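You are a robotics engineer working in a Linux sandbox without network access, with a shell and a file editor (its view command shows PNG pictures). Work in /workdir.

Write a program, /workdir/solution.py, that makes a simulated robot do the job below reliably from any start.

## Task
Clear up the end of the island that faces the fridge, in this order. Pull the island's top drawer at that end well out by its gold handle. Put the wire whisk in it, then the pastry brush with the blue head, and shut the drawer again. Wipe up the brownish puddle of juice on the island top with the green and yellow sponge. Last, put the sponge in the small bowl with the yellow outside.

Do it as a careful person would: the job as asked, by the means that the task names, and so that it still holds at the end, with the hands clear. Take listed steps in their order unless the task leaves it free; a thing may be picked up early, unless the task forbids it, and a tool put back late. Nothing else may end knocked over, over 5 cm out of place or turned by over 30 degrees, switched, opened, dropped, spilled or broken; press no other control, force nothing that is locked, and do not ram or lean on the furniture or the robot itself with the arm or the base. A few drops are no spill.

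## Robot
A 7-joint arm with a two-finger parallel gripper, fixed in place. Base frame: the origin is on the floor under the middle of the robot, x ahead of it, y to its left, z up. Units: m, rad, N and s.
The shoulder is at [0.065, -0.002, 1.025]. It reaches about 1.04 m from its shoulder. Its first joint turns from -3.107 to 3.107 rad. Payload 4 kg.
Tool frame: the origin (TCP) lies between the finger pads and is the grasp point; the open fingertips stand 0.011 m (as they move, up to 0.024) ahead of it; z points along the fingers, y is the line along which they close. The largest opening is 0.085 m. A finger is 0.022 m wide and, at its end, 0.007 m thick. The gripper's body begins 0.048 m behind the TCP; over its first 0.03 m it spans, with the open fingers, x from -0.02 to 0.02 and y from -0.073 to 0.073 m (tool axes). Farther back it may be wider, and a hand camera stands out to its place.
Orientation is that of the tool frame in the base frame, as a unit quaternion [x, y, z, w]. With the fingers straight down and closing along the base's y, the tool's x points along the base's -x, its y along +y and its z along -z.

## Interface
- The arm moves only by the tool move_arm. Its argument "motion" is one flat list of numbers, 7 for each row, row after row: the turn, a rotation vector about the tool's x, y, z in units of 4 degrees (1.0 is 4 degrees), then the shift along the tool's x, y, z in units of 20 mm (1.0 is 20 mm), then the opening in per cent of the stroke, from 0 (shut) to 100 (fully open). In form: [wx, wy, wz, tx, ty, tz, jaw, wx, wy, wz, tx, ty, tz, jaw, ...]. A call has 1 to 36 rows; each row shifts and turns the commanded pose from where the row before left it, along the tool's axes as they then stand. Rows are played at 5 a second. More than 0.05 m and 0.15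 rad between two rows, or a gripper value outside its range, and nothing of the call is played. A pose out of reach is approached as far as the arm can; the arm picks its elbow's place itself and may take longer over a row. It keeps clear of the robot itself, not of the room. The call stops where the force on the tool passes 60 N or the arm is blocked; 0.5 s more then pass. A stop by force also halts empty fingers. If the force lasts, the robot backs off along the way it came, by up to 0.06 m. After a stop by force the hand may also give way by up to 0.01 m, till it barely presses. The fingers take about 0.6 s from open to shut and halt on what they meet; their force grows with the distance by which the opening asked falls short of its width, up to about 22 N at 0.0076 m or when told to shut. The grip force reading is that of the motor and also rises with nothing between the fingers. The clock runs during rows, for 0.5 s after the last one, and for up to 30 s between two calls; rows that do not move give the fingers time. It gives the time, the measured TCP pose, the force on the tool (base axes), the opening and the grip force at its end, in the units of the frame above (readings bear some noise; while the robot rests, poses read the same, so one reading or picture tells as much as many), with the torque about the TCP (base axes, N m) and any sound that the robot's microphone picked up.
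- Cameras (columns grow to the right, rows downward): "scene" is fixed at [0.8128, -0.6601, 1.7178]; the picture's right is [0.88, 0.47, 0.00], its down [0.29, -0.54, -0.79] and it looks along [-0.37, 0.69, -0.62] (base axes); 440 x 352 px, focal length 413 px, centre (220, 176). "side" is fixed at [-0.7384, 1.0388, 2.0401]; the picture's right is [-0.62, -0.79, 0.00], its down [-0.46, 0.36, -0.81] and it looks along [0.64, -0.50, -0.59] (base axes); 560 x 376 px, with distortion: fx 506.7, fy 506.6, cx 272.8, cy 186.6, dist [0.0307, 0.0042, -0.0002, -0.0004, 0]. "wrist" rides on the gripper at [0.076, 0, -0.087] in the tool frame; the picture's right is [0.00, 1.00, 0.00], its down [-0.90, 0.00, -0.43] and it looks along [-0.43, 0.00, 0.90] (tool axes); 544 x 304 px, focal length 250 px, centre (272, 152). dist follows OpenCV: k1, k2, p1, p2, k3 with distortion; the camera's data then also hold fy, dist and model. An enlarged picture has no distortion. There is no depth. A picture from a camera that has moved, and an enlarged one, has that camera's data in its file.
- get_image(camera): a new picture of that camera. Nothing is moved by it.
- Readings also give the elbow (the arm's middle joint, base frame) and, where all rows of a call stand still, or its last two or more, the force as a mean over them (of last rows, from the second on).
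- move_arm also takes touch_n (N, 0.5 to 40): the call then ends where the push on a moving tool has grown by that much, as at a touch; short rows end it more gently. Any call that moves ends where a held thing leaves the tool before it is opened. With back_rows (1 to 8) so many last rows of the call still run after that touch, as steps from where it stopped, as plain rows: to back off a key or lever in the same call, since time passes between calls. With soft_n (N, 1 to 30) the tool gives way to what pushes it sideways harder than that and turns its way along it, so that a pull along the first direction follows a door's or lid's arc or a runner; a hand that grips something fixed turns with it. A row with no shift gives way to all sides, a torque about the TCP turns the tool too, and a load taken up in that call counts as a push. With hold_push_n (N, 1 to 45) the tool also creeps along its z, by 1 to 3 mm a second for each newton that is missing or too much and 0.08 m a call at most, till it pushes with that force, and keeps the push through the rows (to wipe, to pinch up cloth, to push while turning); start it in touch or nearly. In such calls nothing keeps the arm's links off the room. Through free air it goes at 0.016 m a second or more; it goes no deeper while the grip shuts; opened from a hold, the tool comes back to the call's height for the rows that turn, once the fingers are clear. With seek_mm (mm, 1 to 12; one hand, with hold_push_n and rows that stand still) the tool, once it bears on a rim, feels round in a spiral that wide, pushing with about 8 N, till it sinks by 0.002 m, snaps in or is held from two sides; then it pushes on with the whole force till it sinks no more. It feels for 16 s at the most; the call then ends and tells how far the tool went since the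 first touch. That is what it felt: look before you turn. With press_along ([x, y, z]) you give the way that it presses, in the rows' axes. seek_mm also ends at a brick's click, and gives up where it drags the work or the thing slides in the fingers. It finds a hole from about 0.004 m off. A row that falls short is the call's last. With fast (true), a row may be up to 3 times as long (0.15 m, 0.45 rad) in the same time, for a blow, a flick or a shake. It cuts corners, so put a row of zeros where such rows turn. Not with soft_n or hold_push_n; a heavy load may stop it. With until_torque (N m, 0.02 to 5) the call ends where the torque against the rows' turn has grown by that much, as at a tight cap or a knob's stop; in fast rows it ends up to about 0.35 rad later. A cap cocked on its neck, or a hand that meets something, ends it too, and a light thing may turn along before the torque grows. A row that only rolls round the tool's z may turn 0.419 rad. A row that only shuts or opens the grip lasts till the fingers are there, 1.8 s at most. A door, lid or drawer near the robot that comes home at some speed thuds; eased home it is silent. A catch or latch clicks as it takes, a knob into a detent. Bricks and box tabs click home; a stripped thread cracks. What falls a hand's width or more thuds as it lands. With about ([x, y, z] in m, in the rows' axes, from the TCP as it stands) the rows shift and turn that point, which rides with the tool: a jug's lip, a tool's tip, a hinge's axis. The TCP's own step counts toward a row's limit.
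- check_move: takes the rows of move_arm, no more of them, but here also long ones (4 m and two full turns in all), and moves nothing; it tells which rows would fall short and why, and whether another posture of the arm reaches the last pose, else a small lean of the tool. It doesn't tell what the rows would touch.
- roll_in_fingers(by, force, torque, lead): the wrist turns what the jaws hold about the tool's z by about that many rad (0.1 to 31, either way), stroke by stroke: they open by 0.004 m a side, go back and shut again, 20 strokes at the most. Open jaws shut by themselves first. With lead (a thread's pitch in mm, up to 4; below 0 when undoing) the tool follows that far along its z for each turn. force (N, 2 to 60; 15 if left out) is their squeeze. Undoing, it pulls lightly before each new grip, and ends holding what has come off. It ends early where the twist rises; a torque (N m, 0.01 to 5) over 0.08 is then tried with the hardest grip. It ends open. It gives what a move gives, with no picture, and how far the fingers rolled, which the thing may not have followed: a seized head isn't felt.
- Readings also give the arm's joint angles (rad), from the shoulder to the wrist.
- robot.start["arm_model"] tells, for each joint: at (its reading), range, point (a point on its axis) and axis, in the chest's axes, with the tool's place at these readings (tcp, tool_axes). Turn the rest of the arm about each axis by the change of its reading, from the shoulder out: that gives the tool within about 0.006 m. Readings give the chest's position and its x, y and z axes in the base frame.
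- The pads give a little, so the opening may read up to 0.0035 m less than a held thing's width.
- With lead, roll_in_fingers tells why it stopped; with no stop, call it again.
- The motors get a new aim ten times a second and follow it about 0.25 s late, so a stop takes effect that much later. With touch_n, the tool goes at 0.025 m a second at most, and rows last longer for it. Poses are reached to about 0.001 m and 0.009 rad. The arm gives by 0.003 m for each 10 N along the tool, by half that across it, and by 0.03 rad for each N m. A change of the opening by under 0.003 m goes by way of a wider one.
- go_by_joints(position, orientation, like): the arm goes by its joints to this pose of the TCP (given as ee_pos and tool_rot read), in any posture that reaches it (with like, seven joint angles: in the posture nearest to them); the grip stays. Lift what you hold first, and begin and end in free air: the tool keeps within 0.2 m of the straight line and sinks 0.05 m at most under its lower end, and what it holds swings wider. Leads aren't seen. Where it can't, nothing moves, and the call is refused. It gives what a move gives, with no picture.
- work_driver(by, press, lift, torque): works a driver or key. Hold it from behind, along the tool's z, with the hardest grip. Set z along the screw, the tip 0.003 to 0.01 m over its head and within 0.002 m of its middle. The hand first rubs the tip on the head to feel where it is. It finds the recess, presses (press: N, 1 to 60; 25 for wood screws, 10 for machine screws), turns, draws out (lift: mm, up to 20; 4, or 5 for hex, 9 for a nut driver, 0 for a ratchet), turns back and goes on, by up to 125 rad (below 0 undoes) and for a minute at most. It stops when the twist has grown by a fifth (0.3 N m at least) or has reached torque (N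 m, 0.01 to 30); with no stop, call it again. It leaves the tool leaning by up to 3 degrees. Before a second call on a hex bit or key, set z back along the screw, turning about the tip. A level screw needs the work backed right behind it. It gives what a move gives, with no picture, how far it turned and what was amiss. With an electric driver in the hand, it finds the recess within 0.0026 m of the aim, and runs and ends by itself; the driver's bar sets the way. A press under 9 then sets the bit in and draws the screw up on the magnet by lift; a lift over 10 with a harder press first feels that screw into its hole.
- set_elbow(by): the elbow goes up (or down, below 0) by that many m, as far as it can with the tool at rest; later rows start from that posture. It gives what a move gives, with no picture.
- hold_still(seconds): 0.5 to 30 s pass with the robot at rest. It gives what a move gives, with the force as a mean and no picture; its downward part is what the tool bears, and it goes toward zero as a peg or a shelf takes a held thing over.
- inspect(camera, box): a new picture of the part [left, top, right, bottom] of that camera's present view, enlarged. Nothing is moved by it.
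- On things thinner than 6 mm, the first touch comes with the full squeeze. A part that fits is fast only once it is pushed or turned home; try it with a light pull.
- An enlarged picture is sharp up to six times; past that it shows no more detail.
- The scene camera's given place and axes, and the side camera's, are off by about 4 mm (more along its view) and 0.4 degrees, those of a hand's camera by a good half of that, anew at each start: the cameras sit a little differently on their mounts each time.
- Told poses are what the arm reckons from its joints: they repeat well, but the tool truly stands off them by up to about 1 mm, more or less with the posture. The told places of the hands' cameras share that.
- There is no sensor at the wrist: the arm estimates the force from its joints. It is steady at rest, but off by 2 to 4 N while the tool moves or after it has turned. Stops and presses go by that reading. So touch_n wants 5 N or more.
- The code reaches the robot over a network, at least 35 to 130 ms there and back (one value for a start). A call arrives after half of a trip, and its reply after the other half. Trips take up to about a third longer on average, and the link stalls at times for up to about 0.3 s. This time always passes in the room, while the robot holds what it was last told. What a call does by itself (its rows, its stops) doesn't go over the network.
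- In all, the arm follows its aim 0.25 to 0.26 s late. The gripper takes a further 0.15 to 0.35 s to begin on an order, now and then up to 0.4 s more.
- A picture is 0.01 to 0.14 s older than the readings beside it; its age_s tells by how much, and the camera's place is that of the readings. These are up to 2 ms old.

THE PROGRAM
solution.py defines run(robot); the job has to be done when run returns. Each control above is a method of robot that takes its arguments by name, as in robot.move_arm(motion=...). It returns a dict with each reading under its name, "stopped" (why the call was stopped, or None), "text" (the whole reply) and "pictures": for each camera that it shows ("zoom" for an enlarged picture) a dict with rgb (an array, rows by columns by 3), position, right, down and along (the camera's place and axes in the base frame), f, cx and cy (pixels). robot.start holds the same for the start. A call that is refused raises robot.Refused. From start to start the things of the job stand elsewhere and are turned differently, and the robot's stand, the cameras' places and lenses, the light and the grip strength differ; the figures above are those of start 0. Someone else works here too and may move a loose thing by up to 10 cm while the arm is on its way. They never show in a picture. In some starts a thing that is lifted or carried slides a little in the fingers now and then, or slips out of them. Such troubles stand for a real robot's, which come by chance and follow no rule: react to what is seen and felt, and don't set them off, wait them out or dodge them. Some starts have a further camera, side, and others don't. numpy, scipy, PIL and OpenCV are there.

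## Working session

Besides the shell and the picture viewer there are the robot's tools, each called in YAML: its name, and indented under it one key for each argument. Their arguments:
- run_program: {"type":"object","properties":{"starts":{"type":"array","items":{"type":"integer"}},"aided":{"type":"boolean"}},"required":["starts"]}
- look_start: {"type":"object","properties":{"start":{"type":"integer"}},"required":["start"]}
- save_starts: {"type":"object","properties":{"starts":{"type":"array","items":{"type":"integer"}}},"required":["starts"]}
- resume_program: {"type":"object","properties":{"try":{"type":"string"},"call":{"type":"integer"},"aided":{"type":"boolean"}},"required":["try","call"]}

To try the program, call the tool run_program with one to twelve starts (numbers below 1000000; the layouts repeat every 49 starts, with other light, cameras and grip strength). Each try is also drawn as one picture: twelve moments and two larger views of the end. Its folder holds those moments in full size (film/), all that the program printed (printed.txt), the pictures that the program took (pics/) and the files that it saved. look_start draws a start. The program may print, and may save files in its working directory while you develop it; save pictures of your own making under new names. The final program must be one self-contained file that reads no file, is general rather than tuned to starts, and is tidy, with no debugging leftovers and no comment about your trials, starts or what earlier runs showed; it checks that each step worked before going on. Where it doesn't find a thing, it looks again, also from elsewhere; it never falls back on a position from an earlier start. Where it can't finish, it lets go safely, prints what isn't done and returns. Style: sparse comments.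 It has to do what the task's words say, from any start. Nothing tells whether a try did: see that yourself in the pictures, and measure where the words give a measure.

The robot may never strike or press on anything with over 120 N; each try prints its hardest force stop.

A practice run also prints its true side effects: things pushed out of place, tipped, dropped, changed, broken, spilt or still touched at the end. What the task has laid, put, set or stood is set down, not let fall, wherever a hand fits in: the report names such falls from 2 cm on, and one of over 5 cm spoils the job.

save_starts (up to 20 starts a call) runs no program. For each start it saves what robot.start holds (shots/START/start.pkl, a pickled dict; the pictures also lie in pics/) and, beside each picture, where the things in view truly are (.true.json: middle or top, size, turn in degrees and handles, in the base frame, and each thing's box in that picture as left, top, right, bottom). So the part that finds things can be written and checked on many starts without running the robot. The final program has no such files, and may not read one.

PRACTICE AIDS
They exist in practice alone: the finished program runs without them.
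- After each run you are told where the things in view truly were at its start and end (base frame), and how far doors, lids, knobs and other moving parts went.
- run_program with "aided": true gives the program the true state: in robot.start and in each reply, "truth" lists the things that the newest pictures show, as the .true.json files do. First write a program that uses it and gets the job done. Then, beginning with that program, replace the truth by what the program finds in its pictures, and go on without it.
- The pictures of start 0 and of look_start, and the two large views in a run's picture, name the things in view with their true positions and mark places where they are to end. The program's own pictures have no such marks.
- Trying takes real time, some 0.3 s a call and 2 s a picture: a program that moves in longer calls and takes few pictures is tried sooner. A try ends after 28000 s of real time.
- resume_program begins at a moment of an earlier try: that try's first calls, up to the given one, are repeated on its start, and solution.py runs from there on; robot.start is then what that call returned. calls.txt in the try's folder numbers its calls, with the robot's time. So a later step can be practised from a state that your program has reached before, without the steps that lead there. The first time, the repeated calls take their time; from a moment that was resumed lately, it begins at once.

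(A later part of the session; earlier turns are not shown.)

```bash
cd /workdir/dev; cat src/a_motion.py src/b_view.py
```

```text
"""Clear up the island's end: whisk and brush into the drawer, wipe the juice, sponge into the bowl."""
import contextlib
import copy
import itertools
from dataclasses import dataclass
from typing import Callable

import cv2
import numpy as np
from scipy import ndimage, optimize, spatial
from scipy.spatial.transform import Rotation

UP = np.array([0.0, 0.0, 1.0])
CORNERS = np.array(list(itertools.product((1, -1), repeat=3)))
STROKE = 0.085
CAMERA_AT = np.array([0.076, 0.0, -0.087])
CAMERA_TILT = 25.4


class Trouble(Exception):
    """A step did not work."""


class Missing(Trouble):
    """A thing is nowhere to be seen."""


class NoWay(Trouble):
    """The arm can go none of the ways."""


# ---------------------------------------------------------------- geometry

def unit(v):
    v = np.asarray(v, float)
    return v / np.linalg.norm(v)


def level(v):
    return np.array([v[0], v[1], 0.0])


def at_height(p, z):
    return np.array([p[0], p[1], z])


def turn(axis, degrees):
    return Rotation.from_rotvec(unit(axis) * np.radians(degrees)).as_matrix()


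def frame(z, x):
    z = unit(z)
    x = unit(x - z * (x @ z))
    return np.c_[x, np.cross(z, x), z]


def lying(axis):
    """Axes of a thing that lies with its x along this axis."""
    return frame(np.cross(axis, np.cross(UP, axis)), axis)


def between(a, b, n):
    """n poses in even steps after pose a, up to pose b."""
    w = Rotation.from_matrix(a[1].T @ b[1]).as_rotvec()
    parts = np.arange(1, n + 1) / n
    turns = Rotation.from_rotvec(parts[:, None] * w).as_matrix()
    return [(a[0] + (b[0] - a[0]) * k, a[1] @ t) for k, t in zip(parts, turns)]


class Box:
    """A box with rounded edges, which also serves as a rod or a ball."""

    def __init__(self, low, high, origin=np.zeros(3), axes=np.eye(3), radius=0.0):
        self.low, self.high = np.array(low, float), np.array(high, float)
        self.origin, self.axes, self.radius = origin, axes, radius

    def distance(self, points):
        local = (points - self.origin) @ self.axes
        x, y, z = np.moveaxis(np.maximum(self.low - local, local - self.high), -1, 0)
        outside = np.sqrt(np.maximum(x, 0) ** 2 + np.maximum(y, 0) ** 2 + np.maximum(z, 0) ** 2)
        return outside + np.minimum(np.maximum(np.maximum(x, y), z), 0) - self.radius


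class Balls:
    """Balls (x, y, z, radius) that are set at a pose."""

    def __init__(self, balls, origin, axes):
        self.centres, self.radii, self.axes = origin + balls[:, :3] @ axes.T, balls[:, 3], axes

    def distance(self, points):
        return (np.linalg.norm(points[..., None, :] - self.centres, axis=-1) - self.radii).min(-1)

    def reach(self, direction):
        return (self.centres @ direction + self.radii).max()

    def room(self, shapes, shift=(0, 0, 0)):
        """Least distance to the shapes while the balls are moved by shift."""
        steps = np.linspace(0, 1, int(np.linalg.norm(shift) / 0.015) + 1)[:, None, None]
        return clearance(self.centres + steps * np.asarray(shift), self.radii, shapes).min()


def room_along(balls, way, shapes):
    """Least distance to the shapes while the balls are carried through the poses."""
    poses = [pose for a, b in zip(way, way[1:]) for pose in between(a, b, 6)]
    return clearance(np.array([Balls(balls, *pose).centres for pose in poses]), balls[:, 3], shapes).min()


def clearance(centres, radii, boxes):
    least = np.full(centres.shape[:-1], 1.0)
    for box in boxes:
        least = np.minimum(least, box.distance(centres))
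    return (least - radii).min(-1)


# ---------------------------------------------------------------- the robot's own shape

PLATE = Box([-0.095, -0.135, 0.0], [0.162, 0.214, 0.74])
MAST = Box([-0.06, 0.167, 0.0], [-0.06, 0.167, 1.5], radius=0.035)
HEAD = Box([-0.04, 0.19, 1.54], [-0.04, 0.19, 1.54], radius=0.12)
FOOT = Box([0.06, 0.0, 0.0], [0.06, 0.0, 1.025], radius=0.07)


def tip_reach(width):
    """How far the fingertips stand ahead of the TCP at this opening."""
    return np.sqrt(0.0575 ** 2 - (width / 2 - 0.0055) ** 2) - 0.0331


def hand_balls(width):
    """The hand as balls (x, y, z, radius) in the tool frame."""
    tip, half, swing = tip_reach(width), width / 2, 0.8 * (1 - width / STROKE)
    joint = np.array([half + 0.0257, tip - 0.0575, 0.006])
    knuckle = np.array([0.0306 + 0.0317 * np.cos(swing - 0.12), 0.0317 * np.sin(swing - 0.12) - 0.083, 0.007])
    finger = [(half + 0.004, tip - 0.004, 0.004), (half + 0.005, tip - 0.018, 0.005),
              (half + 0.009, tip - 0.036, 0.008), *np.linspace(joint, knuckle, 4)]
    balls = [(x, side * y, z, r) for y, z, r in finger for side in (1, -1) for x in (0.007, -0.007)]
    balls += [(0, 0, -0.07, 0.022), (0, 0, -0.105, 0.039), (0, 0, -0.14, 0.042), (0, 0, -0.18, 0.046),
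              (0, 0, -0.22, 0.046), (0, 0, -0.26, 0.048), (0.082, 0, -0.1, 0.022), (-0.04, 0, -0.125, 0.022),
              (-0.047, 0, -0.101, 0.014), (0.055, 0.025, -0.17, 0.025), (0.055, -0.025, -0.17, 0.025)]
    return np.array(balls)


class Chain:
    """Kinematics of the arm, for many postures at once."""

    ARM_RADII = np.array([0.055, 0.055, 0.055, 0.075, 0.055, 0.05, 0.05, 0.065])

    def __init__(self, start):
        model, chest = start["arm_model"], np.array(start["chest position"])
        self.rest = np.array(model["at"])
        self.low, self.high = np.array(model["range"]).T
        self.points = np.array(model["point"]) + chest
        self.axes = np.array([unit(a) for a in model["axis"]])
        self.tcp = np.array(model["tcp"]) + chest
        self.tool = Rotation.from_quat(start["tool_rot"]).as_matrix()
        self.shoulder = at_height(self.points[0], self.points[1][2])

    def forward(self, q):
        change = (np.atleast_2d(q) - self.rest)[:, :, None, None]
        rot, shift = np.tile(np.eye(3), (len(change), 1, 1)), np.zeros((len(change), 3))
        points, axes = [], []
        for k, (point, axis) in enumerate(zip(self.points, self.axes)):
            points.append(rot @ point + shift)
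            axes.append(rot @ axis)
            cross = np.cross(np.eye(3), axis)
            rot = rot @ (np.eye(3) + np.sin(change[:, k]) * cross + (1 - np.cos(change[:, k])) * (cross @ cross))
            shift = points[-1] - rot @ point
        return np.stack(points, 1), np.stack(axes, 1), rot @ self.tcp + shift, rot @ self.tool

    def solve(self, q, position, rot, rounds):
        for left in range(rounds, -1, -1):
            points, axes, p, r = self.forward(q)
            miss = np.c_[position - p, 0.3 * Rotation.from_matrix(rot @ r.transpose(0, 2, 1)).as_rotvec()]
            if not left:
                return q, np.linalg.norm(miss, axis=1)
            jac = np.concatenate([np.cross(axes, p[:, None] - points), 0.3 * axes], 2)
            step = (jac @ np.linalg.solve(jac.transpose(0, 2, 1) @ jac + 2e-4 * np.eye(6), miss[:, :, None]))[:, :, 0]
            q = np.clip(q + step / np.maximum(1, 2 * np.abs(step).max(1, keepdims=True)), self.low, self.high)

    def margin(self, q):
        return np.minimum(q - self.low, self.high - q).min(-1)

    def room(self, q, boxes, hand=None):
        """Least distance of the arm to the boxes and to the robot; the hand's too if its balls are given."""
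        points, _, p, r = self.forward(q)
        shoulder, elbow, wrist = points[:, 1], points[:, 3], points[:, 5]
        arm = np.stack([shoulder + (elbow - shoulder) * k for k in (0.35, 0.55, 0.75, 1)]
                       + [elbow + (wrist - elbow) * k for k in (0.25, 0.5, 0.75, 1)], 1)
        least = clearance(arm, self.ARM_RADII, [PLATE, MAST, HEAD, *boxes])
        bulk = p[:, None] + np.array([[0, 0, -0.03], [0.03, 0, -0.1], [0.02, 0, -0.19]]) @ r.transpose(0, 2, 1)
        least = np.minimum(least, clearance(bulk, 0.07, [PLATE, MAST, HEAD, FOOT]))
        least = np.minimum(least, np.linalg.norm(bulk[:, :, None] - arm[:, None, :3], axis=-1).min((1, 2)) - 0.125)
        if hand is not None:
            least = np.minimum(least, clearance(p[:, None] + hand[:, :3] @ r.transpose(0, 2, 1), hand[:, 3], boxes))
        return least


# ---------------------------------------------------------------- motion

class Arm:
    def __init__(self, robot):
        self.robot = robot
        self.chain = Chain(robot.start)
        self.random = np.random.default_rng(0)
        self.note(robot.start)
        self.opening = min(self.width, STROKE)

    def note(self, reply):
        self.p = np.array(reply["ee_pos"])
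        self.rot = Rotation.from_quat(reply["tool_rot"]).as_matrix()
        self.q = np.array(reply["joint angles"])
        self.width, self.squeeze = reply["gripper_width"], reply["grip_force"]
        self.short = "out of reach" in reply["text"]
        self.stopped = reply["stopped"]
        return not (self.short or self.stopped)

    def rows(self, way, step, swing):
        rows, last = [], (self.p, self.rot)
        for goal in way:
            angle = Rotation.from_matrix(last[1].T @ goal[1]).magnitude()
            count = int(max(np.linalg.norm(goal[0] - last[0]) / step, angle / swing)) + 1
            for pose in between(last, goal, count):
                spin = Rotation.from_matrix(last[1].T @ pose[1]).as_rotvec(degrees=True) / 4
                rows.append([*spin, *(last[1].T @ (pose[0] - last[0]) / 0.02), 100 * (self.opening / STROKE)])
                last = pose
        return np.array(rows)

    def follow(self, way, step=0.035, swing=0.13, **options):
        """Go through the poses; tells whether the last one was reached."""
        rows = self.rows(way, step, swing)
        return all(self.note(self.robot.move_arm(motion=rows[k:k + 36].ravel().tolist(), **options))
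                   for k in range(0, len(rows), 36))

    def move(self, p, rot=None, **options):
        return self.follow([(p, self.rot if rot is None else rot)], **options)

    def grip(self, opening):
        self.opening = float(np.clip(opening, 0, STROKE))
        self.note(self.robot.move_arm(motion=[0, 0, 0, 0, 0, 0, 100 * (self.opening / STROKE)] * 2))

    def rank(self, ways, costs, boxes, seeds=10, stay=False):
        """Rate equally long ways of poses; gives (cost, index, first posture) of those that can be gone, best first."""
        chain = self.chain
        if not ways:
            return []
        seeds = 1 if stay else seeds
        index = np.repeat(np.arange(len(ways)), seeds)
        places = np.array([[pose[0] for pose in way] for way in ways])
        turns = np.array([[pose[1] for pose in way] for way in ways])
        q = self.random.normal([0, 0.6, 0, 1.3, 0, 1.0, 0], [0.4, 0.3, 0.6, 0.3, 0.9, 0.4, 1.7], (len(index), 7))
        toward = places[index, 0] - chain.shoulder
        q[:, 0] += np.arctan2(toward[:, 1], toward[:, 0])
        q[::seeds] = self.q
        q = np.clip(q, chain.low, chain.high)
        first, margin, room = None, np.full(len(q), 1.0), np.full(len(q), 1.0)
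        for k in range(places.shape[1]):
            q, miss = chain.solve(q, places[index, k], turns[index, k], 5 if k else 25)
            first = q if first is None else first
            margin, room = np.minimum(margin, chain.margin(q)), np.minimum(room, chain.room(q, boxes))
            keep = (miss < 0.002) & (margin > 0.03) & (room > 0)
            q, first, index, margin, room = q[keep], first[keep], index[keep], margin[keep], room[keep]
            if not len(q):
                return []
        total = (np.array(costs)[index] + 12 * np.maximum(0, 0.5 - margin) ** 2 + 40 * np.maximum(0, 0.05 - room)
                 + 0.1 * np.linalg.norm(first - self.q, axis=1) + 0.2 * np.abs(first[:, 2]) + 0.5 * (first[:, 5] < 0))
        best = {}
        for k in np.argsort(total):
            best.setdefault(index[k], (total[k], index[k], first[k]))
        return list(best.values())

    def route(self, goal, boxes, wanted):
        """Corner postures of a clear path to the goal, from two random trees that grow toward each other."""
        chain, start, hand = self.chain, self.q, hand_balls(max(self.width, self.opening))
        ends = chain.room(np.array([start, goal]), boxes, hand) - 0.004

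        def free(a, b):
            q = np.linspace(a, b, int(np.abs(b - a).max() / 0.04) + 2)
            need = np.minimum(ends[0] + 0.04 * np.abs(q - start).max(1), ends[1] + 0.04 * np.abs(q - goal).max(1))
            return (chain.room(q, boxes, hand) > np.minimum(need, wanted)).all()

        def nearest(tree, q):
            return min(tree, key=lambda branch: np.abs(branch[-1] - q).sum())

        path, trees = [start, goal], [[[start]], [[goal]]]
        for k in range(0 if free(start, goal) else 1000):
            path = None
            aim = start + (goal - start) * self.random.uniform() + self.random.normal(0, 0.3 + k / 800, 7)
            aim = np.clip(aim, chain.low + 0.15, chain.high - 0.15)
            branch = nearest(trees[k % 2], aim)
            new = branch[-1] + (aim - branch[-1]) * min(1, 0.4 / np.linalg.norm(aim - branch[-1]))
            if free(branch[-1], new):
                trees[k % 2].append(branch + [new])
                other = nearest(trees[1 - k % 2], new)
                if free(new, other[-1]):
                    path = (branch + [new] + other[::-1])[::-1 if k % 2 else 1]
                    break
        if path is None:
            return None
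        path = [q for a, b in zip(path, path[1:]) for q in np.linspace(a, b, 5)[1:]]
        corners = [start]
        while path:
            k = next(k for k in range(len(path) - 1, -1, -1) if k == 0 or free(corners[-1], path[k]))
            corners.append(path[k])
            path = path[k + 1:]
        return corners

    def settle(self, q):
        """Take up the posture q, which is close by."""
        _, _, p, rot = self.chain.forward(q)
        try:
            return self.note(self.robot.go_by_joints(
                position=p[0].tolist(), orientation=Rotation.from_matrix(rot[0]).as_quat().tolist(), like=q.tolist()))
        except self.robot.Refused:
            return np.linalg.norm(self.p - p[0]) < 0.01

    def travel(self, goal, boxes):
        """Take the empty hand through free air to a posture."""
        corners = self.route(goal, boxes, 0.035) or self.route(goal, boxes, 0.018)
        if corners is None:
            return False
        for a, b in zip(corners, corners[1:]):
            stages = np.linspace(a, b, int(np.abs((b - a) * [1, 1, 1, 1, 0.8, 0.8, 0.4]).max() / 0.8) + 2)
            for before, q in zip(stages, stages[1:]):
                _, _, p, rot = self.chain.forward(np.linspace(before, q, 5)[1:])
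                arrived = self.follow(list(zip(p, rot)))
                if self.stopped or ((not arrived or np.abs(self.q - q).max() > 0.12) and not self.settle(q)):
                    return False
        return True

    def begin(self, ways, costs, boxes, seeds=10, on_the_way=None):
        """Go to the first pose of the best way; gives its index."""
        for _, index, q in self.rank(ways, costs, boxes, seeds)[:5]:
            if self.travel(q, on_the_way or boxes):
                return index
        raise NoWay("the arm finds no way there")


def camera_pose(target, along, distance, picture_up):
    """Tool pose that shows the target a little above the middle of the hand camera's picture."""
    rot = frame(along, picture_up) @ turn([0, 1, 0], CAMERA_TILT - 6)
    return target - unit(along) * distance - rot @ CAMERA_AT, rot


# ---------------------------------------------------------------- pictures

class Grid:
    """A raster of points on a plane."""

    def __init__(self, centre, half, step, across=(1.0, 0.0, 0.0), along=None):
        self.centre, self.step = np.array(centre, float), step
        self.across = np.array(across, float)
        self.along = np.cross(UP, across) if along is None else along
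        self.half = np.round(np.broadcast_to(half, 2) / step).astype(int)
        self.x, self.y = np.meshgrid(*[np.arange(-n, n + 1) * step for n in self.half])
        self.points = self.centre + self.x[..., None] * self.across + self.y[..., None] * self.along

    def place(self, column, row):
        return self.centre + self.step * ((column - self.half[0]) * self.across + (row - self.half[1]) * self.along)


class View:
    """A picture with its camera."""

    def __init__(self, picture):
        self.rgb = np.ascontiguousarray(picture["rgb"])
        self.position = np.array(picture["position"], float)
        self.axes = np.array([picture["right"], picture["down"], picture["along"]], float)
        self.focal = np.array([picture["f"], picture.get("fy", picture["f"])])
        self.middle = np.array([picture["cx"], picture["cy"]]) - 0.5
        self.barrel = picture["dist"][0] if "dist" in picture else 0.0
        self.open = np.ones(self.rgb.shape[:2], np.uint8)

    def project(self, points):
        local = (points - self.position) @ self.axes.T
        flat = np.clip(local[..., :2] / np.maximum(local[..., 2:], 1e-4), -20, 20)
        return flat * (1 + self.barrel * np.minimum((flat ** 2).sum(-1, keepdims=True), 2)) * self.focal + self.middle

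    def rays(self, pixels):
        flat = (np.asarray(pixels, float) - self.middle) / self.focal
        return flat / (1 + self.barrel * (flat ** 2).sum(-1, keepdims=True)) @ self.axes[:2] + self.axes[2]

    def onto(self, pixels, z):
        rays = self.rays(pixels)
        return self.position + rays * (z - self.position[2]) / np.minimum(rays[..., 2:], -1e-3)

    def mounted(self, offset):
        """This view with its camera shifted and turned along its own axes."""
        other = copy.copy(self)
        other.position = self.position + offset[:3] @ self.axes
        other.axes = Rotation.from_rotvec(offset[3:]).as_matrix() @ self.axes
        return other

    def outline(self, points):
        return cv2.fillConvexPoly(np.zeros_like(self.open), cv2.convexHull(self.project(points).astype(np.int32)), 1)

    def hide(self, balls):
        corners = CORNERS[:, None] @ balls.axes.T
        self.open = self.open & ~self.outline((balls.centres + (balls.radii[:, None] + 0.002) * corners).reshape(-1, 3))

    def hide_fingers(self, p, rot, width):
        balls = hand_balls(width)
        for side in (1, -1):
            self.hide(Balls(balls[(balls[:, 2] > -0.098) & (side * balls[:, 1] > 0)], p, rot))
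        return self

    def sample(self, points, image=None):
        """The picture's values at a raster of points, and which of these are in sight."""
        at = self.project(points).astype(np.float32)
        image = (self.rgb if image is None else image).astype(np.float32)
        return (cv2.remap(image, at, None, cv2.INTER_LINEAR, borderMode=cv2.BORDER_REPLICATE),
                cv2.remap(self.open, at, None, cv2.INTER_NEAREST) > 0)


def blur(image, sigma):
    return cv2.GaussianBlur(np.asarray(image, np.float32), (0, 0), sigma)


def tones(rgb):
    """Logarithms of brightness, of red over green and of green over blue."""
    r, g, b = np.moveaxis(np.log(np.asarray(rgb, np.float32) + 8), -1, 0)
    return g, r - g, g - b


def blobs(mask, least):
    labels, count = ndimage.label(mask, np.ones((3, 3)))
    sizes = np.bincount(labels.ravel(), minlength=count + 1)[1:]
    return [labels == k + 1 for k in np.argsort(-sizes) if sizes[k] >= least]


def morph(mask, operation, size):
    kernel = cv2.getStructuringElement(cv2.MORPH_ELLIPSE, (size, size))
    return cv2.morphologyEx(mask.astype(np.uint8), operation, kernel) > 0


class Colours:
    """A picture's tones, measured against those of its ground."""

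    def __init__(self, rgb, ground=True):
        own = tones(rgb)
        ground = ground & (own[1] > -0.2)
        self.ground = [np.median(tone[ground]) if ground.any() else 0 for tone in own]
        self.light, self.red, self.yellow = (tone - usual for tone, usual in zip(own, self.ground))
        self.green = (self.red < -0.24) & (self.yellow > -0.12)
        self.blue = (blur(self.yellow, 0.8) < -0.3) & (self.red < -0.04) & (self.light > -1.5)
        self.bright_yellow = (self.yellow > 0.45) & (np.abs(self.red - 0.04) < 0.2) & (self.light > -1.1)
        self.plain = ~morph(self.blue | self.green, cv2.MORPH_DILATE, 5)

    def greyness(self):
        return np.clip((-self.yellow - 0.02) / np.clip(0.55 * self.ground[2], 0.05, 0.2), 0, 1) * self.plain

    def steeliness(self):
        """Steel is grey where it shines and dark where it does not."""
        dark = np.clip((-self.light - 0.3) / 0.3, 0, 1) * (self.plain & (self.red < 0.08))
        return np.minimum(self.greyness() + dark / 2, 1)

    def woodenness(self):
        """Stone whose red is at the camera's limit reads less red than it is."""
        lost = max(0, 0.12 - self.ground[1]) * (self.ground[0] + self.ground[1] > np.log(255))
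        return np.clip((self.red - lost) / 0.13, 0, 2.2)

    def sponginess(self):
        return self.green | ((self.yellow > 0.22) & (self.red < 0.04) & ~self.bright_yellow)


# ---------------------------------------------------------------- the island

def agreement(views, grid):
    """Per point, how alike the views' fine patterns are, summed over their pairs, and the number of pairs."""
    details = []
    for view in views:
        grey, seen = view.sample(grid.points, blur(view.rgb.mean(2), 0.8))
        detail = blur(grey, 0.7) - blur(grey, 2.5)
        details.append((detail / np.sqrt(blur(detail ** 2, 3) + 1.5), seen, view.position))
    total, pairs = np.zeros(grid.x.shape), np.zeros(grid.x.shape)
    for (a, seen_a, eye_a), (b, seen_b, eye_b) in itertools.combinations(details, 2):
        if np.linalg.norm(eye_a - eye_b) > 0.08:
            total += a * b * (seen_a & seen_b)
            pairs += seen_a & seen_b
    return total, pairs


def top_height(views, centre):
    """The height at which the stone's pattern is the same in all views."""
    best = centre[2]
    for span, step in ((0.12, 0.006), (0.006, 0.001)):
        heights = best + np.arange(-span, span + step / 2, step)
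        best = max(heights, key=lambda z: agreement(views, Grid(at_height(centre, z), 0.25, 0.003))[0].sum())
    return best


def mount_offset(views, centre):
    """How the hand camera sits on its mount, from specks of the stone seen in several views."""
    grid, matches = Grid(centre, 0.3, 0.0015), []
    for pair in itertools.combinations(views, 2):
        total, pairs = agreement(pair, Grid(centre, 0.3, 0.003))
        stone = ndimage.binary_erosion((pairs > 0) & (blur(total, 5) > 0.1), iterations=4).astype(np.uint8)
        greys = [view.sample(grid.points)[0].mean(2) for view in pair]
        a, b = (np.clip(128 + 400 * (blur(g, 1) / (blur(g, 7) + 1) - 1), 0, 255).astype(np.uint8) for g in greys)
        specks = cv2.goodFeaturesToTrack(a, 200, 0.01, 10, mask=cv2.resize(stone, a.shape[::-1]))
        if specks is not None:
            found, good, _ = cv2.calcOpticalFlowPyrLK(a, b, specks, None, winSize=(17, 17), maxLevel=1)
            good = good.ravel() > 0
            matches.append([(view, view.project(grid.place(at[good, :, 0], at[good, :, 1])))
                            for view, at in zip(pair, (specks, found))])
    play = np.array([0.0025] * 3 + [0.004] * 3)

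    def misfit(x):
        gaps = [np.subtract(*[view.mounted(x * play).onto(pixels, centre[2])[:, :2] for view, pixels in match])
                for match in matches]
        return np.concatenate([0.2 * x] + [gap.ravel() / 0.004 for gap in gaps])

    x = optimize.least_squares(misfit, np.zeros(6), loss="soft_l1", f_scale=0.1).x
    return x * play if np.abs(x).max() < 4 else np.zeros(6)


def rough_corner(views, centre, stand):
    """The right-angled corner, turned to the robot, that best holds the stone: its place and the front's direction."""
    grid = Grid(centre, 0.55, 0.003)
    total, pairs = agreement(views, grid)
    vote = blur((total - 0.25 * pairs) / np.maximum(pairs, 1), 1.5)[::2, ::2]
    points, best = grid.points[::2, ::2].reshape(-1, 3) - centre, (0, None, None)
    bins = np.arange(-0.8, 0.8, 0.005)
    for degrees in range(-70, 71):
        u = turn(UP, degrees - 45) @ unit(level(centre - stand))
        v = np.cross(UP, u)
        votes = np.histogram2d(points @ u, points @ v, [bins, bins], weights=vote.ravel())[0]
        held = votes[::-1, ::-1].cumsum(0).cumsum(1)[::-1, ::-1]
        i, j = np.unravel_index(held.argmax(), held.shape)
        if held[i, j] > best[0]:
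            best = held[i, j], centre + u * (bins[i] + 0.012) + v * (bins[j] + 0.012), u
    return best[1:] if best[0] > 300 else None


def sharpest_line(views, start, along, length, play, inward):
    """The straight edge next to a level line: a point on it, its direction and its strength."""
    grid = Grid(start + along * length / 2, (length / 2, play + 0.004), 0.001, along, inward)
    steps, seen_by = np.zeros(grid.x.shape), np.zeros(grid.x.shape)
    for view in views:
        rgb, seen = view.sample(grid.points)
        seen = ndimage.binary_erosion(seen, iterations=3, border_value=1)
        light, red, yellow = (np.gradient(cv2.GaussianBlur(t, (0, 0), 8, sigmaY=1), axis=0) for t in tones(rgb))
        weight = seen * (1.0 if (view.position - start) @ inward > 0 else 0.15)
        steps += weight * np.sqrt(np.sqrt(light ** 2 + 9 * red ** 2 + 2 * yellow ** 2))
        seen_by += weight
    steps -= seen_by * steps.sum() / max(seen_by.sum(), 1)
    columns = np.arange(0, steps.shape[1], 4)
    ends = np.array(list(itertools.product(np.arange(4, steps.shape[0] - 4, 0.5), repeat=2)))
    rows = ends[:, :1] + (ends[:, 1:] - ends[:, :1]) * columns / columns[-1]
    score = ndimage.map_coordinates(steps, [rows, np.broadcast_to(columns, rows.shape)], order=1).mean(1)
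    a, b = grid.place(0, ends[score.argmax(), 0]), grid.place(columns[-1], ends[score.argmax(), 1])
    return a, unit(b - a), score.max()


@dataclass
class Island:
    """The top's corner; u runs along the side with the drawers, v from that side into the island."""
    corner: np.ndarray
    u: np.ndarray
    size: tuple = (3.0, 1.0)

    def __post_init__(self):
        self.v = np.cross(UP, self.u)
        self.axes = np.c_[self.u, self.v, UP]
        self.top = self.corner[2]

    def point(self, u, v, z=0.0):
        return self.corner + self.axes @ [u, v, z]

    def local(self, points):
        return (points - self.corner) @ self.axes

    def holds(self, points, margin=0.0):
        at = self.local(points)[..., :2]
        return ((at > margin) & (at < np.subtract(self.size, margin))).all(-1)

    def box(self, low, high):
        return Box(low, high, self.corner, self.axes)


def fit_edges(views, corner, u):
    """The island whose two edges run next to this guess, or None."""
    on_front, u, front = sharpest_line(views, corner, u, 0.55, 0.07, np.cross(UP, u))
    on_end, v, end = sharpest_line(views, corner, np.cross(UP, u), 0.4, 0.05, u)
    if min(front, end) < 0.12 or abs(u @ v) > 0.04:
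        return None
    return Island(on_front + u * ((on_end + 0.15 * v - on_front) @ u), u)
```

```bash
cd /workdir/dev; cat src/c_find.py src/d_things.py
```

```text
# ---------------------------------------------------------------- finding the things

USUAL_TOP = 0.9
SPONGE_SIZE = np.array([0.09, 0.06, 0.032])
BOWL_RADIUS, BOWL_HEIGHT = 0.075, 0.068


@dataclass
class Sighting:
    """Where a thing lies on a surface; a utensil's axis points from its handle to its head."""
    place: np.ndarray
    axis: np.ndarray
    score: float = 1.0


class Map(Colours):
    """A view laid flat on a level plane above a surface."""

    def __init__(self, view, surface, height, step, centre=None, half=0.42):
        centre = surface.point(0.36, 0.34) if centre is None else centre
        self.surface = surface
        self.grid = Grid(at_height(centre, surface.top + height), half, step, surface.u)
        self.rgb, self.seen = view.sample(self.grid.points)
        self.on_top = self.seen & surface.holds(self.grid.points)
        super().__init__(self.rgb, self.on_top)

    def juice(self):
        return (blur(self.red, 0.7) > 0.1) & (blur(self.yellow, 0.7) > 0.09) & self.on_top & ~self.bright_yellow

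    def glare(self):
        return morph(blur(self.greyness() * (self.light > 0), 3) > 0.9, cv2.MORPH_DILATE, 15)

    def strip(self, image, pose, xs, ys):
        """The image along a strip at pose (column, row, angle); xs and ys in metres."""
        x, y = np.meshgrid(np.divide(xs, self.grid.step), np.divide(ys, self.grid.step))
        c, s = np.cos(pose[2]), np.sin(pose[2])
        return ndimage.map_coordinates(image, [pose[1] + s * x + c * y, pose[0] + c * x - s * y], order=1)

    def sighting(self, pose, score):
        axis = np.cos(pose[2]) * self.grid.across + np.sin(pose[2]) * self.grid.along
        return Sighting(at_height(self.grid.place(*pose[:2]), self.surface.top), axis, score)


def guess_work_place(view, shoulder):
    """Where the colours of sponge, brush and bowl gather within reach, at a worktop's usual height."""
    colours, spots = Colours(blur(view.rgb, 0.7)), []
    for name, least, most in (("green", 0.0015, 0.012), ("blue", 0.0002, 0.004), ("bright_yellow", 0.0003, 0.015)):
        for blob in blobs(morph(getattr(colours, name), cv2.MORPH_CLOSE, 3), 6)[:40]:
            pixel = np.array(ndimage.center_of_mass(blob)[::-1])
            place, right, below = view.onto(pixel + [[0, 0], [1, 0], [0, 1]], USUAL_TOP + 0.02)
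            area = blob.sum() * np.linalg.norm(np.cross(right - place, below - place))
            if least < area < most and 0.24 < np.linalg.norm(level(place - shoulder)) < 1.1:
                spots.append((name, place))
    groups = []
    for name, place in sorted(spots, key=lambda spot: np.linalg.norm(spot[1] - shoulder)):
        nearest_last = sorted(spots, key=lambda spot: -np.linalg.norm(spot[1] - place))
        if name == "green":
            groups.append({n: p for n, p in nearest_last if np.linalg.norm(p - place) < 0.55})
    group = max(groups, key=len, default={})
    if len(group) < 2:
        return None
    return at_height((group["green"] + group.get("blue", group["green"])) / 2, USUAL_TOP)


def climb(score, pose):
    simplex = np.array(pose, float) + np.r_[np.zeros((1, 3)), np.diag([1.5, 1.5, 0.05])]
    result = optimize.minimize(lambda x: -score(x), pose, method="Nelder-Mead",
                               options={"initial_simplex": simplex, "xatol": 0.002, "maxfev": 200})
    return result.x, -result.fun


def whisk_along(flat, steel, light, pose):
    """Slide a whisk along this line; gives its score there, how well handle and wires show, and its pose."""
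    step = flat.grid.step
    xs, shifts = np.arange(-0.2, 0.26, step), np.arange(-0.066, 0.0661, step)
    left, middle, right = (flat.strip(steel, pose, xs, ys).mean(0)
                           for ys in ([-0.015, -0.012], np.linspace(-0.008, 0.008, 7), [0.012, 0.015]))
    rod = middle - np.minimum(left, right)
    patch = flat.strip(light, pose, xs, np.arange(-0.021, 0.0211, step))
    across, along = (np.nan_to_num(np.abs(ndimage.convolve(patch, kernel))).mean(0)
                     for kernel in (np.outer([1, -2, 1], [0.2] * 5), np.outer([0.2] * 5, [1, -2, 1])))

    def mean(profile, start, end):
        window = (xs > shifts[:, None] + start) & (xs < shifts[:, None] + end)
        return window @ profile / window.sum(1)

    def lines(start, end):
        return mean(across - along, start, end) / (mean(across + along, start, end) + 0.02)

    handle, wires = mean(middle - np.maximum(left, right), -0.058, 0.058), lines(0.075, 0.19)
    butt = mean(rod, -0.058, -0.04) - mean(rod, -0.082, -0.064) - np.maximum(lines(-0.12, -0.075), 0)
    score = mean(rod, -0.058, 0.058) + wires + butt / 2
    k = score.argmax()
    return score[k], handle[k], wires[k], pose + shifts[k] / step * np.array([np.cos(pose[2]), np.sin(pose[2]), 0])


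def find_whisk(view, surface):
    """Its handle is a steel rod; the wires tell its way round. The place is the handle's middle."""
    flat = Map(view, surface, 0.014, 0.0015)
    steel = blur(flat.steeliness() * flat.seen, 0.6)
    light = np.where(flat.seen & surface.holds(flat.grid.points, 0.015), flat.light, np.nan)
    coarse = blur(steel, 1)[::2, ::2]
    x, y = np.meshgrid(*[np.arange(-22, 23) * 0.003] * 2)
    angles, rods = np.radians(np.arange(0, 180, 6)), []
    for angle in angles:
        along, across = x * np.cos(angle) + y * np.sin(angle), y * np.cos(angle) - x * np.sin(angle)
        band = ((np.abs(along) < 0.055) & (np.abs(across) < 0.007)).astype(np.float32)
        middle = cv2.filter2D(coarse, -1, band / band.sum())
        aside = np.round([7 * np.cos(angle), -7 * np.sin(angle)]).astype(int)
        rods.append(middle - np.maximum(np.roll(middle, aside, (0, 1)), np.roll(middle, -aside, (0, 1))))
    fit = np.max(rods, 0) * np.isfinite(light[::2, ::2])
    length = np.linspace(-0.054, 0.054, 37)

    def rod(pose):
        return (flat.strip(steel, pose, length, np.linspace(-0.008, 0.008, 7)).mean()
                - flat.strip(steel, pose, length, [-0.015, -0.012, 0.012, 0.015]).mean())

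    found = []
    for _ in range(4):
        row, column = np.unravel_index(fit.argmax(), fit.shape)
        if fit[row, column] < 0.25:
            break
        line, _ = climb(rod, [2 * column, 2 * row, angles[np.argmax([r[row, column] for r in rods])]])
        score, handle, wires, pose = max((whisk_along(flat, steel, light, line + [0, 0, half]) for half in (0, np.pi)),
                                         key=lambda match: match[0])
        in_sight = flat.strip(flat.seen.astype(float), pose, np.linspace(-0.085, 0.13, 40), [-0.01, 0.01]).min()
        sight = flat.sighting(pose, score + handle + wires)
        if handle > 0.2 and wires > 0.22 and sight.score > 1.7 and in_sight > 0.9 and surface.holds(sight.place, 0.015):
            found.append(sight)
        cv2.circle(fit, (int(column), int(row)), 14, 0, -1)
    return max(found, key=lambda s: s.score, default=None)


def find_brush(view, surface):
    """The blue head with the wooden handle that leads away from it. The place is the brush's middle."""
    flat = Map(view, surface, 0.008, 0.0015)
    length, found = np.linspace(-0.095, 0.035, 40), []
    for head in blobs(morph(flat.blue & flat.seen, cv2.MORPH_CLOSE, 5), 350)[:4]:
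        shape = blur(np.where(head, 1, np.where(flat.on_top, flat.woodenness(), 0.3)), 0.8)
        blueness = blur(head, 1.5)

        def handle(pose):
            return (flat.strip(shape, pose, length, np.linspace(-0.008, 0.008, 5)).mean()
                    - flat.strip(shape, pose, length, [-0.016, -0.013, 0.013, 0.016]).mean())

        def whole(pose):
            return handle(pose) + flat.strip(blueness, pose, np.linspace(0.047, 0.103, 15), [-0.017, 0, 0.017]).mean()

        row, column = ndimage.center_of_mass(head)
        back = 0.075 / flat.grid.step
        pose, score = climb(whole, max(([column - back * np.cos(a), row - back * np.sin(a), a]
                                        for a in np.radians(np.arange(0, 360, 3))), key=whole))
        if head.sum() < 1600 and handle(pose) > 0.25 and surface.holds(flat.grid.place(*pose[:2]), -0.01):
            found.append(flat.sighting(pose, score))
    return max(found, key=lambda s: s.score, default=None)


def find_sponge(view, surface):
    """Its green face, or else its outline where it lies with the yellow face up."""
    flat = Map(view, surface, SPONGE_SIZE[2], 0.0015)
    near_top = flat.seen & surface.holds(flat.grid.points, -0.04)
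    for worth, mask in ((1.0, flat.green), (0.5, flat.sponginess())):
        for blob in blobs(morph(morph(mask & near_top, cv2.MORPH_CLOSE, 5), cv2.MORPH_OPEN, 5), 1200):
            (column, row), size, degrees = cv2.minAreaRect(cv2.findNonZero(blob.astype(np.uint8)))
            off = np.abs(np.sort(size)[::-1] * flat.grid.step - SPONGE_SIZE[:2]).max()
            if off < 0.014 / worth and blob.sum() > 0.8 * size[0] * size[1]:
                return flat.sighting([column, row, np.radians(degrees + 90 * (size[0] < size[1]))], worth - 10 * off)
    return None


def yellow_outside(views, place):
    """The share of yellow round a bowl's rim at this place, in the view that shows most of it."""
    grid = Grid(place + UP * BOWL_HEIGHT, 0.2, 0.002)
    ring = np.abs(np.hypot(grid.x, grid.y) - BOWL_RADIUS) < 0.016
    samples = (view.sample(grid.points) for view in views)
    return max((Colours(rgb, seen).bright_yellow & seen)[ring].mean() for rgb, seen in samples)


def rim_share(view, place):
    """The share of a bowl's rim at this place that shows as pale within a yellower edge, and the share in sight."""
    spokes = Rotation.from_rotvec(np.outer(np.radians(np.arange(360)), UP)).apply([1, 0, 0])
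    radii = BOWL_RADIUS + np.arange(-0.013, 0.0051, 0.001)
    rgb, seen = view.sample(place + BOWL_HEIGHT * UP + spokes[:, None] * radii[:, None])
    _, red, yellow = (tone.reshape(60, 6, -1).mean(1) for tone in tones(rgb))
    seen = seen.reshape(60, -1).all(1) & (red.min(1) > -0.15)
    inside, edge = yellow[:, :7], yellow[:, 9:].max(1)
    return (seen & (edge > inside.mean(1) + 0.04 + 2 * np.ptp(inside, axis=1))).mean(), seen.mean()


def find_rims(view, surface, centre=None, half=0.42, least=0.3):
    """White discs of the small bowl's size; the score is the share of the rim that shows."""
    flat = Map(view, surface, BOWL_HEIGHT, 0.002, centre, half)
    grey = np.where(flat.seen & ~morph(flat.green, cv2.MORPH_DILATE, 5), flat.greyness(), np.nan)
    slopes = np.nan_to_num(np.gradient(blur(grey, 0.7))).astype(np.float32)
    offsets = np.mgrid[-42:43, -42:43] * 0.002
    ring = np.exp(-((np.hypot(*offsets) - BOWL_RADIUS + 0.003) / 0.003) ** 2)
    fit = surface.holds(flat.grid.points) * sum(cv2.filter2D(slope, -1, -ring * offset)
                                                for slope, offset in zip(slopes, offsets))
    for _ in range(4):
        row, column = np.unravel_index(fit.argmax(), fit.shape)
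        rim = flat.sighting([column, row, 0], 0)
        rim.score, in_sight = rim_share(view, rim.place)
        if rim.score > max(least, 0.6 * in_sight):
            yield rim
        cv2.circle(fit, (int(column), int(row)), 25, 0, -1)


def find_puddle(view, surface):
    """Points of the largest broad patch of brown that has stone in sight all round it."""
    flat = Map(view, surface, 0.001, 0.002)
    inland = flat.seen & surface.holds(flat.grid.points, 0.006)
    for blob in blobs(morph(flat.juice(), cv2.MORPH_OPEN, 5), 300):
        with_glints = ndimage.binary_fill_holes(morph(blob, cv2.MORPH_CLOSE, 15))
        whole = inland[morph(blob, cv2.MORPH_DILATE, 5)].all()
        if whole and ndimage.distance_transform_edt(with_glints).max() > 9 and np.median(flat.red[blob]) < 0.35:
            return flat.grid.points[with_glints]
    return None


def bare_spots(view, surface, near):
    """Places by the front edge where nothing lies, the barest and nearest first."""
    flat = Map(view, surface, 0.0, 0.002)
    tint = np.maximum(np.abs(blur(flat.red, 1)) / 0.07, np.abs(blur(flat.yellow, 1)) / 0.1)
    odd = morph(tint > max(1, 2.5 * np.median(tint[flat.on_top])), cv2.MORPH_OPEN, 7)
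    room = ndimage.distance_transform_edt(flat.on_top & ~odd) * flat.grid.step
    worth = 1 + np.minimum(room, 0.07) - 0.2 * np.linalg.norm(flat.grid.points - near, axis=-1)
    worth *= (room > 0.035) & (surface.local(flat.grid.points)[..., 1] < 0.2)
    while worth.any():
        row, column = np.unravel_index(worth.argmax(), worth.shape)
        yield flat.grid.place(column, row)
        cv2.circle(worth, (int(column), int(row)), 30, 0, -1)


def find_bar(view, island, out):
    """The topmost level gold bar nearest to the island's end, as seen against an upright plane so far out."""
    grid = Grid(island.point(0.45, -out, -0.17), (0.42, 0.125), 0.001, island.u, -UP)
    rgb, seen = view.sample(grid.points)
    gold = morph((blur(Colours(rgb, seen).yellow, 0.8) > 0.11) & seen, cv2.MORPH_CLOSE, 5)
    bars = []
    for blob in blobs(cv2.morphologyEx(gold.astype(np.uint8), cv2.MORPH_OPEN, np.ones((1, 61), np.uint8)), 500):
        rows, columns = np.nonzero(blob)
        whole = seen[morph(blob, cv2.MORPH_DILATE, 5)].all()
        if whole and 100 < np.ptp(columns) < 220 and 9 < len(rows) / np.ptp(columns) < 35:
            bars.append(grid.place((columns.min() + columns.max()) / 2, rows.mean()))
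    return min(bars, key=lambda p: island.local(p) @ [1, 0, -1], default=None)


def cross_rays(origins, points):
    """Where lines of sight meet, and how far the worst of them passes by."""
    across = [np.eye(3) - np.outer(unit(p - o), unit(p - o)) for o, p in zip(origins, points)]
    meet = np.linalg.solve(sum(across), sum(a @ o for a, o in zip(across, origins)))
    return meet, max(np.linalg.norm(a @ (meet - o)) for a, o in zip(across, origins))


# ---------------------------------------------------------------- the things' shapes

@dataclass(eq=False)
class Thing:
    """A thing to pick up, in its own axes about the place that its finder gives."""
    name: str
    find: Callable
    shade: Callable     # marks the gripped part in a picture
    span: tuple         # that part's ends,
    width: float        # its width
    height: float       # and the height of its outline
    grips: tuple        # places to grip along it, the best first
    openings: tuple
    squeezed: float     # opening that holds it
    sole: float         # height of the fingertips over its underside
    pitch: float        # best lean of the tool along it
    balls: np.ndarray

    @property
    def middle(self):
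        return (self.balls[:, 0].min() + self.balls[:, 0].max()) / 2

    def refind(self, view, surface, sight):
        """A closer fit of the gripped part, or None where it no longer lies as sighted."""
        flat = Map(view, surface, sight.place[2] - surface.top + self.height, 0.001, sight.place, 0.16)
        shade = np.where(flat.on_top, blur(self.shade(flat), 1.2), np.nan)
        xs, half = np.linspace(*self.span, 40), self.width / 2

        def fit(pose):
            inside = flat.strip(shade, pose, xs, np.linspace(0.001 - half, half - 0.001, 7))
            beside = flat.strip(shade, pose, xs, np.outer([-1, 1], [half + 0.002, half + 0.005]).ravel())
            contrast = inside.mean(0) - beside.mean(0)
            return np.nanmean(contrast) if np.isfinite(contrast).sum() > 10 else 0.0

        best, score = climb(fit, [*flat.grid.half, np.arctan2(sight.axis @ surface.v, sight.axis @ surface.u)])
        along = np.array([np.cos(best[2]), np.sin(best[2]), 0])
        abreast = best - along * ((best[:2] - flat.grid.half) @ along[:2])
        found = flat.sighting(abreast, fit(abreast))
        found.place, found.axis = at_height(found.place, sight.place[2]), unit(at_height(found.axis, sight.axis[2]))
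        close = np.linalg.norm(found.place - sight.place) < 0.01 and found.axis @ sight.axis > 0.99
        return found if close and found.score > max(0.33, 0.75 * score) else None

    def resting(self, sight, neighbours):
        """The sighting, raised and tipped where the thing lies across a neighbour."""
        own, props = Balls(self.balls, sight.place, lying(sight.axis)), np.zeros(len(self.balls))
        for other in neighbours:
            apart, touch = own.centres[:, None] - other.centres, own.radii[:, None] + other.radii
            aside = np.linalg.norm(apart[..., :2], axis=-1)
            rise = np.sqrt(np.maximum(touch ** 2 - aside ** 2, 0)) - apart[..., 2]
            props = np.maximum(props, (rise * (aside < other.radii + 0.002)).max(1))
        x = self.balls[:, 0] - self.grips[0]
        slope = min(np.linspace(-0.4, 0.4, 41), key=lambda k: (props - k * x).max())
        return Sighting(sight.place + UP * (props - slope * self.balls[:, 0]).max(), unit(sight.axis + UP * slope))


WHISK = Thing("whisk", find_whisk, Colours.steeliness, (-0.052, 0.052), 0.019, 0.015, (0.025, -0.01), (0.046, 0.032),
              0.0, 0.0015, 10, np.r_[np.linspace([-0.06, 0, 0.0095, 0.0095], [0.06, 0, 0.018, 0.0095], 9),
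                                     np.linspace([0.08, 0, 0.02, 0.012], [0.19, 0, 0.028, 0.028], 6)])
BRUSH = Thing("brush", find_brush, Colours.woodenness, (-0.09, 0.04), 0.019, 0.007, (0.0, 0.025, -0.03), (0.046, 0.032),
              0.0, -0.001, 0, np.r_[np.linspace([-0.095, 0, 0.009, 0.009], [0.04, 0, 0.009, 0.009], 10),
                                    np.linspace([0.055, 0.01, 0.009, 0.009], [0.095, 0.01, 0.009, 0.009], 4),
                                    np.linspace([0.055, -0.01, 0.009, 0.009], [0.095, -0.01, 0.009, 0.009], 4)])
SPONGE = Thing("sponge", find_sponge, Colours.sponginess, (-0.04, 0.04), 0.06, 0.032, (0.0,), (0.085, 0.072),
               0.032, 0.006, 28, np.array([(x, y, 0.016, 0.016) for x in np.linspace(-0.031, 0.031, 5)
                                           for y in (-0.015, 0.015)]))
BOWL_BALLS = np.array([(r * np.cos(a), r * np.sin(a), z, 0.005) for a in np.radians(np.arange(0, 360, 10))
                       for r, z in ((0.072, 0.064), (0.066, 0.046), (0.054, 0.028))])


@dataclass
class Hold:
    """A way to hold a thing: the tool's pose in the thing's axes."""
    thing: Thing
    tcp: np.ndarray
    rot: np.ndarray
    roll: float
    opening: float
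    cost: float = 0.0

    def pose(self, place, axes):
        return place + axes @ self.tcp, axes @ self.rot

    def approach(self, sight, distance):
        """The pose so far short of the grip."""
        p, rot = self.pose(sight.place, lying(sight.axis))
        return p + turn(sight.axis, self.roll) @ UP * distance, rot

    def load(self):
        """The thing's balls in the tool frame."""
        return np.c_[(self.thing.balls[:, :3] - self.tcp) @ self.rot, self.thing.balls[:, 3]]

    def with_hand(self):
        return np.r_[self.load(), hand_balls(self.thing.squeezed or self.thing.width + 0.01)]


def holds(thing, sight, neighbours, by_end):
    """For each lean of the tool, the hold that best keeps clear of the neighbours."""
    for flip, pitch, roll in itertools.product((1, -1), (-28, -14, 0, 14, 28, 42), (0, 14, -14, 28, -28, 40, -40)):
        rot = turn([1, 0, 0], roll) @ frame(-UP, np.array([flip, 0, 0])) @ turn([0, 1, 0], pitch)
        grips, best_pitch = ([thing.balls[0, 0] + 0.03], 10 + 30 * flip) if by_end else (thing.grips, thing.pitch)
        clear = []
        for (i, grip), (j, opening) in itertools.product(enumerate(grips), enumerate(thing.openings)):
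            point = np.array([grip, 0, min(thing.height, 0.02)])
            depth = max(Balls(hand_balls(w), point, rot).reach(-UP) for w in (opening, thing.squeezed or thing.width))
            hold = Hold(thing, point + rot[:, 2] * (depth + thing.sole) / rot[2, 2], rot, roll, opening)
            room = Balls(hand_balls(opening), *hold.approach(sight, 0)).room(neighbours)
            hold.cost = (abs(pitch - best_pitch) / 50 + 0.3 * (pitch < 0) + abs(roll) * (2 - j) / 40
                         + 2 * (abs(roll) > 30) + 0.2 * (i + j) + 100 * max(0, 0.008 - room))
            clear += [hold] * bool(room > -0.008)
        if clear:
            yield min(clear, key=lambda hold: hold.cost)


class Drawer:
    """Its parts are measured from the middle of the handle, in the island's axes."""

    FACE, INSIDE, FLOOR = 0.027, 0.048, -0.053

    def __init__(self, island, handle):
        self.island, self.home, self.out = island, handle, 0.0
        self.contents = []

    def handle(self, out=None):
        return self.home - self.island.v * (self.out if out is None else out)

    def box(self, low, high):
        return Box(low, high, self.handle(), self.island.axes)

    def bulk(self):
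        return self.box([-0.395, self.FACE, -0.085], [0.395, self.out + self.INSIDE, 0.07])

    def walls(self):
        return [self.box([-0.395, self.FACE, -0.085], [0.395, self.INSIDE, 0.07]),
                self.box([-0.38, self.INSIDE, -0.06], [0.38, 0.06, 0.04]),
                self.box([-0.38, self.INSIDE, -0.06], [-0.348, 0.6, 0.04]),
                self.box([0.348, self.INSIDE, -0.06], [0.38, 0.6, 0.04]),
                self.island.box([0, 0, -0.03], [3, 1, 0])]

    def gap(self):
        """Width of the slot between the front and the top's edge."""
        return -self.island.local(self.handle())[1] - self.INSIDE

    def narrow(self):
        """Tells whether the hand fits the slot only edgewise."""
        return self.gap() < 0.135

    def floor(self):
        return Island(self.handle() + self.island.axes @ [-0.348, 0.06, self.FLOOR], self.island.u, (0.696, 0.45))

    def free_run(self):
        """How far it can come out before its front meets the robot's pedestal."""
        edge = np.linspace([-0.395, self.FACE, -0.08], [0.395, self.FACE, -0.08], 400) @ self.island.axes.T
        return next((out for out in np.arange(0, 0.46, 0.002) if PLATE.distance(self.handle(out) + edge).min() < 0.001),
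                    0.46)

    def inside(self, view):
        """The view, cut down to what shows through the slot."""
        front = [self.handle() + self.island.axes @ [u, self.INSIDE + 0.004, 0.07] for u in (-0.36, 0.36)]
        for z in (0, -0.03):
            edge = [self.island.point(self.island.local(p)[0], -0.004, z) for p in front]
            view.open = view.open & view.outline(np.array(front + edge))
        return view

    def note_contents(self, view):
        floor = self.floor()
        flat = Map(view, floor, 0.01, 0.003)
        odd = ((np.abs(flat.red) > 0.15) | (np.abs(flat.yellow) > 0.2)) & flat.seen
        for blob in blobs(morph(odd & floor.holds(flat.grid.points, 0.015), cv2.MORPH_OPEN, 5), 60):
            at = floor.local(flat.grid.points[blob])
            self.contents.append(floor.box(at.min(0) - [0, 0.05, 0.01], at.max(0) + [0, 0.05, 0.03]))

    def sink_in(self, hold, side):
        """Descents, with costs, that lay the utensil along the slot. A leaning hand lays it farther back."""
        island, thing, floor, gap, balls = self.island, hold.thing, self.floor(), self.gap(), hold.with_hand()
        lanes = [gap / 2] if gap < 0.2 else [0.085, gap - 0.09]
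        for lean, u, lane in itertools.product((0, 14), np.arange(0.045, 0.32, 0.035), lanes):
            axes = turn(island.u, lean) @ lying(side * island.u) @ turn([1, 0, 0], -hold.roll)
            p, rot = hold.pose(floor.point(u + np.ptp(thing.balls[:, 0]) / 2 - side * thing.middle, 0), axes)
            knuckles = island.local(p - 0.068 * rot[:, 2])
            gate = p + island.axes @ [0, -lane - knuckles[1], -0.038 - knuckles[2]]
            hand = Balls(balls, gate, rot)
            rise, sink = island.top + 0.03 + hand.reach(-UP), -floor.top - hand.reach(-UP)
            down = gate + sink * (0.4 * island.v * (gap < 0.2) - UP)
            room = min(hand.room(self.walls(), rise * UP), hand.room(self.walls(), down - gate))
            if room > 0.001:
                cost = lane + (0.4 * (lean > 0) if thing is BRUSH else 0.4 * (lean == 0 and gap < 0.2) + u)
                yield cost + 30 * max(0, 0.02 - room), [(gate + rise * UP, rot), (gate, rot), (down, rot)]

    def swing_in(self, hold, side):
        """Descents, with costs, in which the head dips into the slot and swings under the top."""
        floor, walls, balls, middle = self.floor(), self.walls(), hold.with_hand(), self.gap() / 2 - 0.012

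        def tool(swing, dip, roll=0):
            heading = turn(UP, side * swing) @ floor.u * side
            return lying(heading) @ turn([0, 1, 0], dip) @ turn([1, 0, 0], side * roll - hold.roll) @ hold.rot

        def descent(u, back, swing, dip, roll):
            rest = Balls(balls, np.zeros(3), tool(swing, dip - 2, roll)).reach(-UP)
            way = [(floor.point(u, middle, 0.225), tool(0, 0)), (floor.point(u, middle - 0.005, 0.15), tool(5, 20)),
                   (floor.point(u, (middle + back) / 2, 0.128), tool(swing, 20, roll)),
                   (floor.point(u, back, rest), tool(swing, dip, roll))]
            room = room_along(balls, way, walls)
            return 200 * max(0, 0.007 - room) + 30 * rest, room, way

        first = np.array([middle + 0.01, 75, 18, 0])
        fit = optimize.minimize(lambda x: descent(0.35, *x)[0], first, method="Nelder-Mead", options={
            "initial_simplex": first + np.eye(5, 4) * [0.015, -15, 6, 15], "maxfev": 60}).x
        for u in np.arange(0.1, 0.38, 0.045):
            cost, room, way = descent(u, *fit)
            if room > 0.002 and way[-1][0][2] < floor.top + 0.11:
                yield cost, way
```

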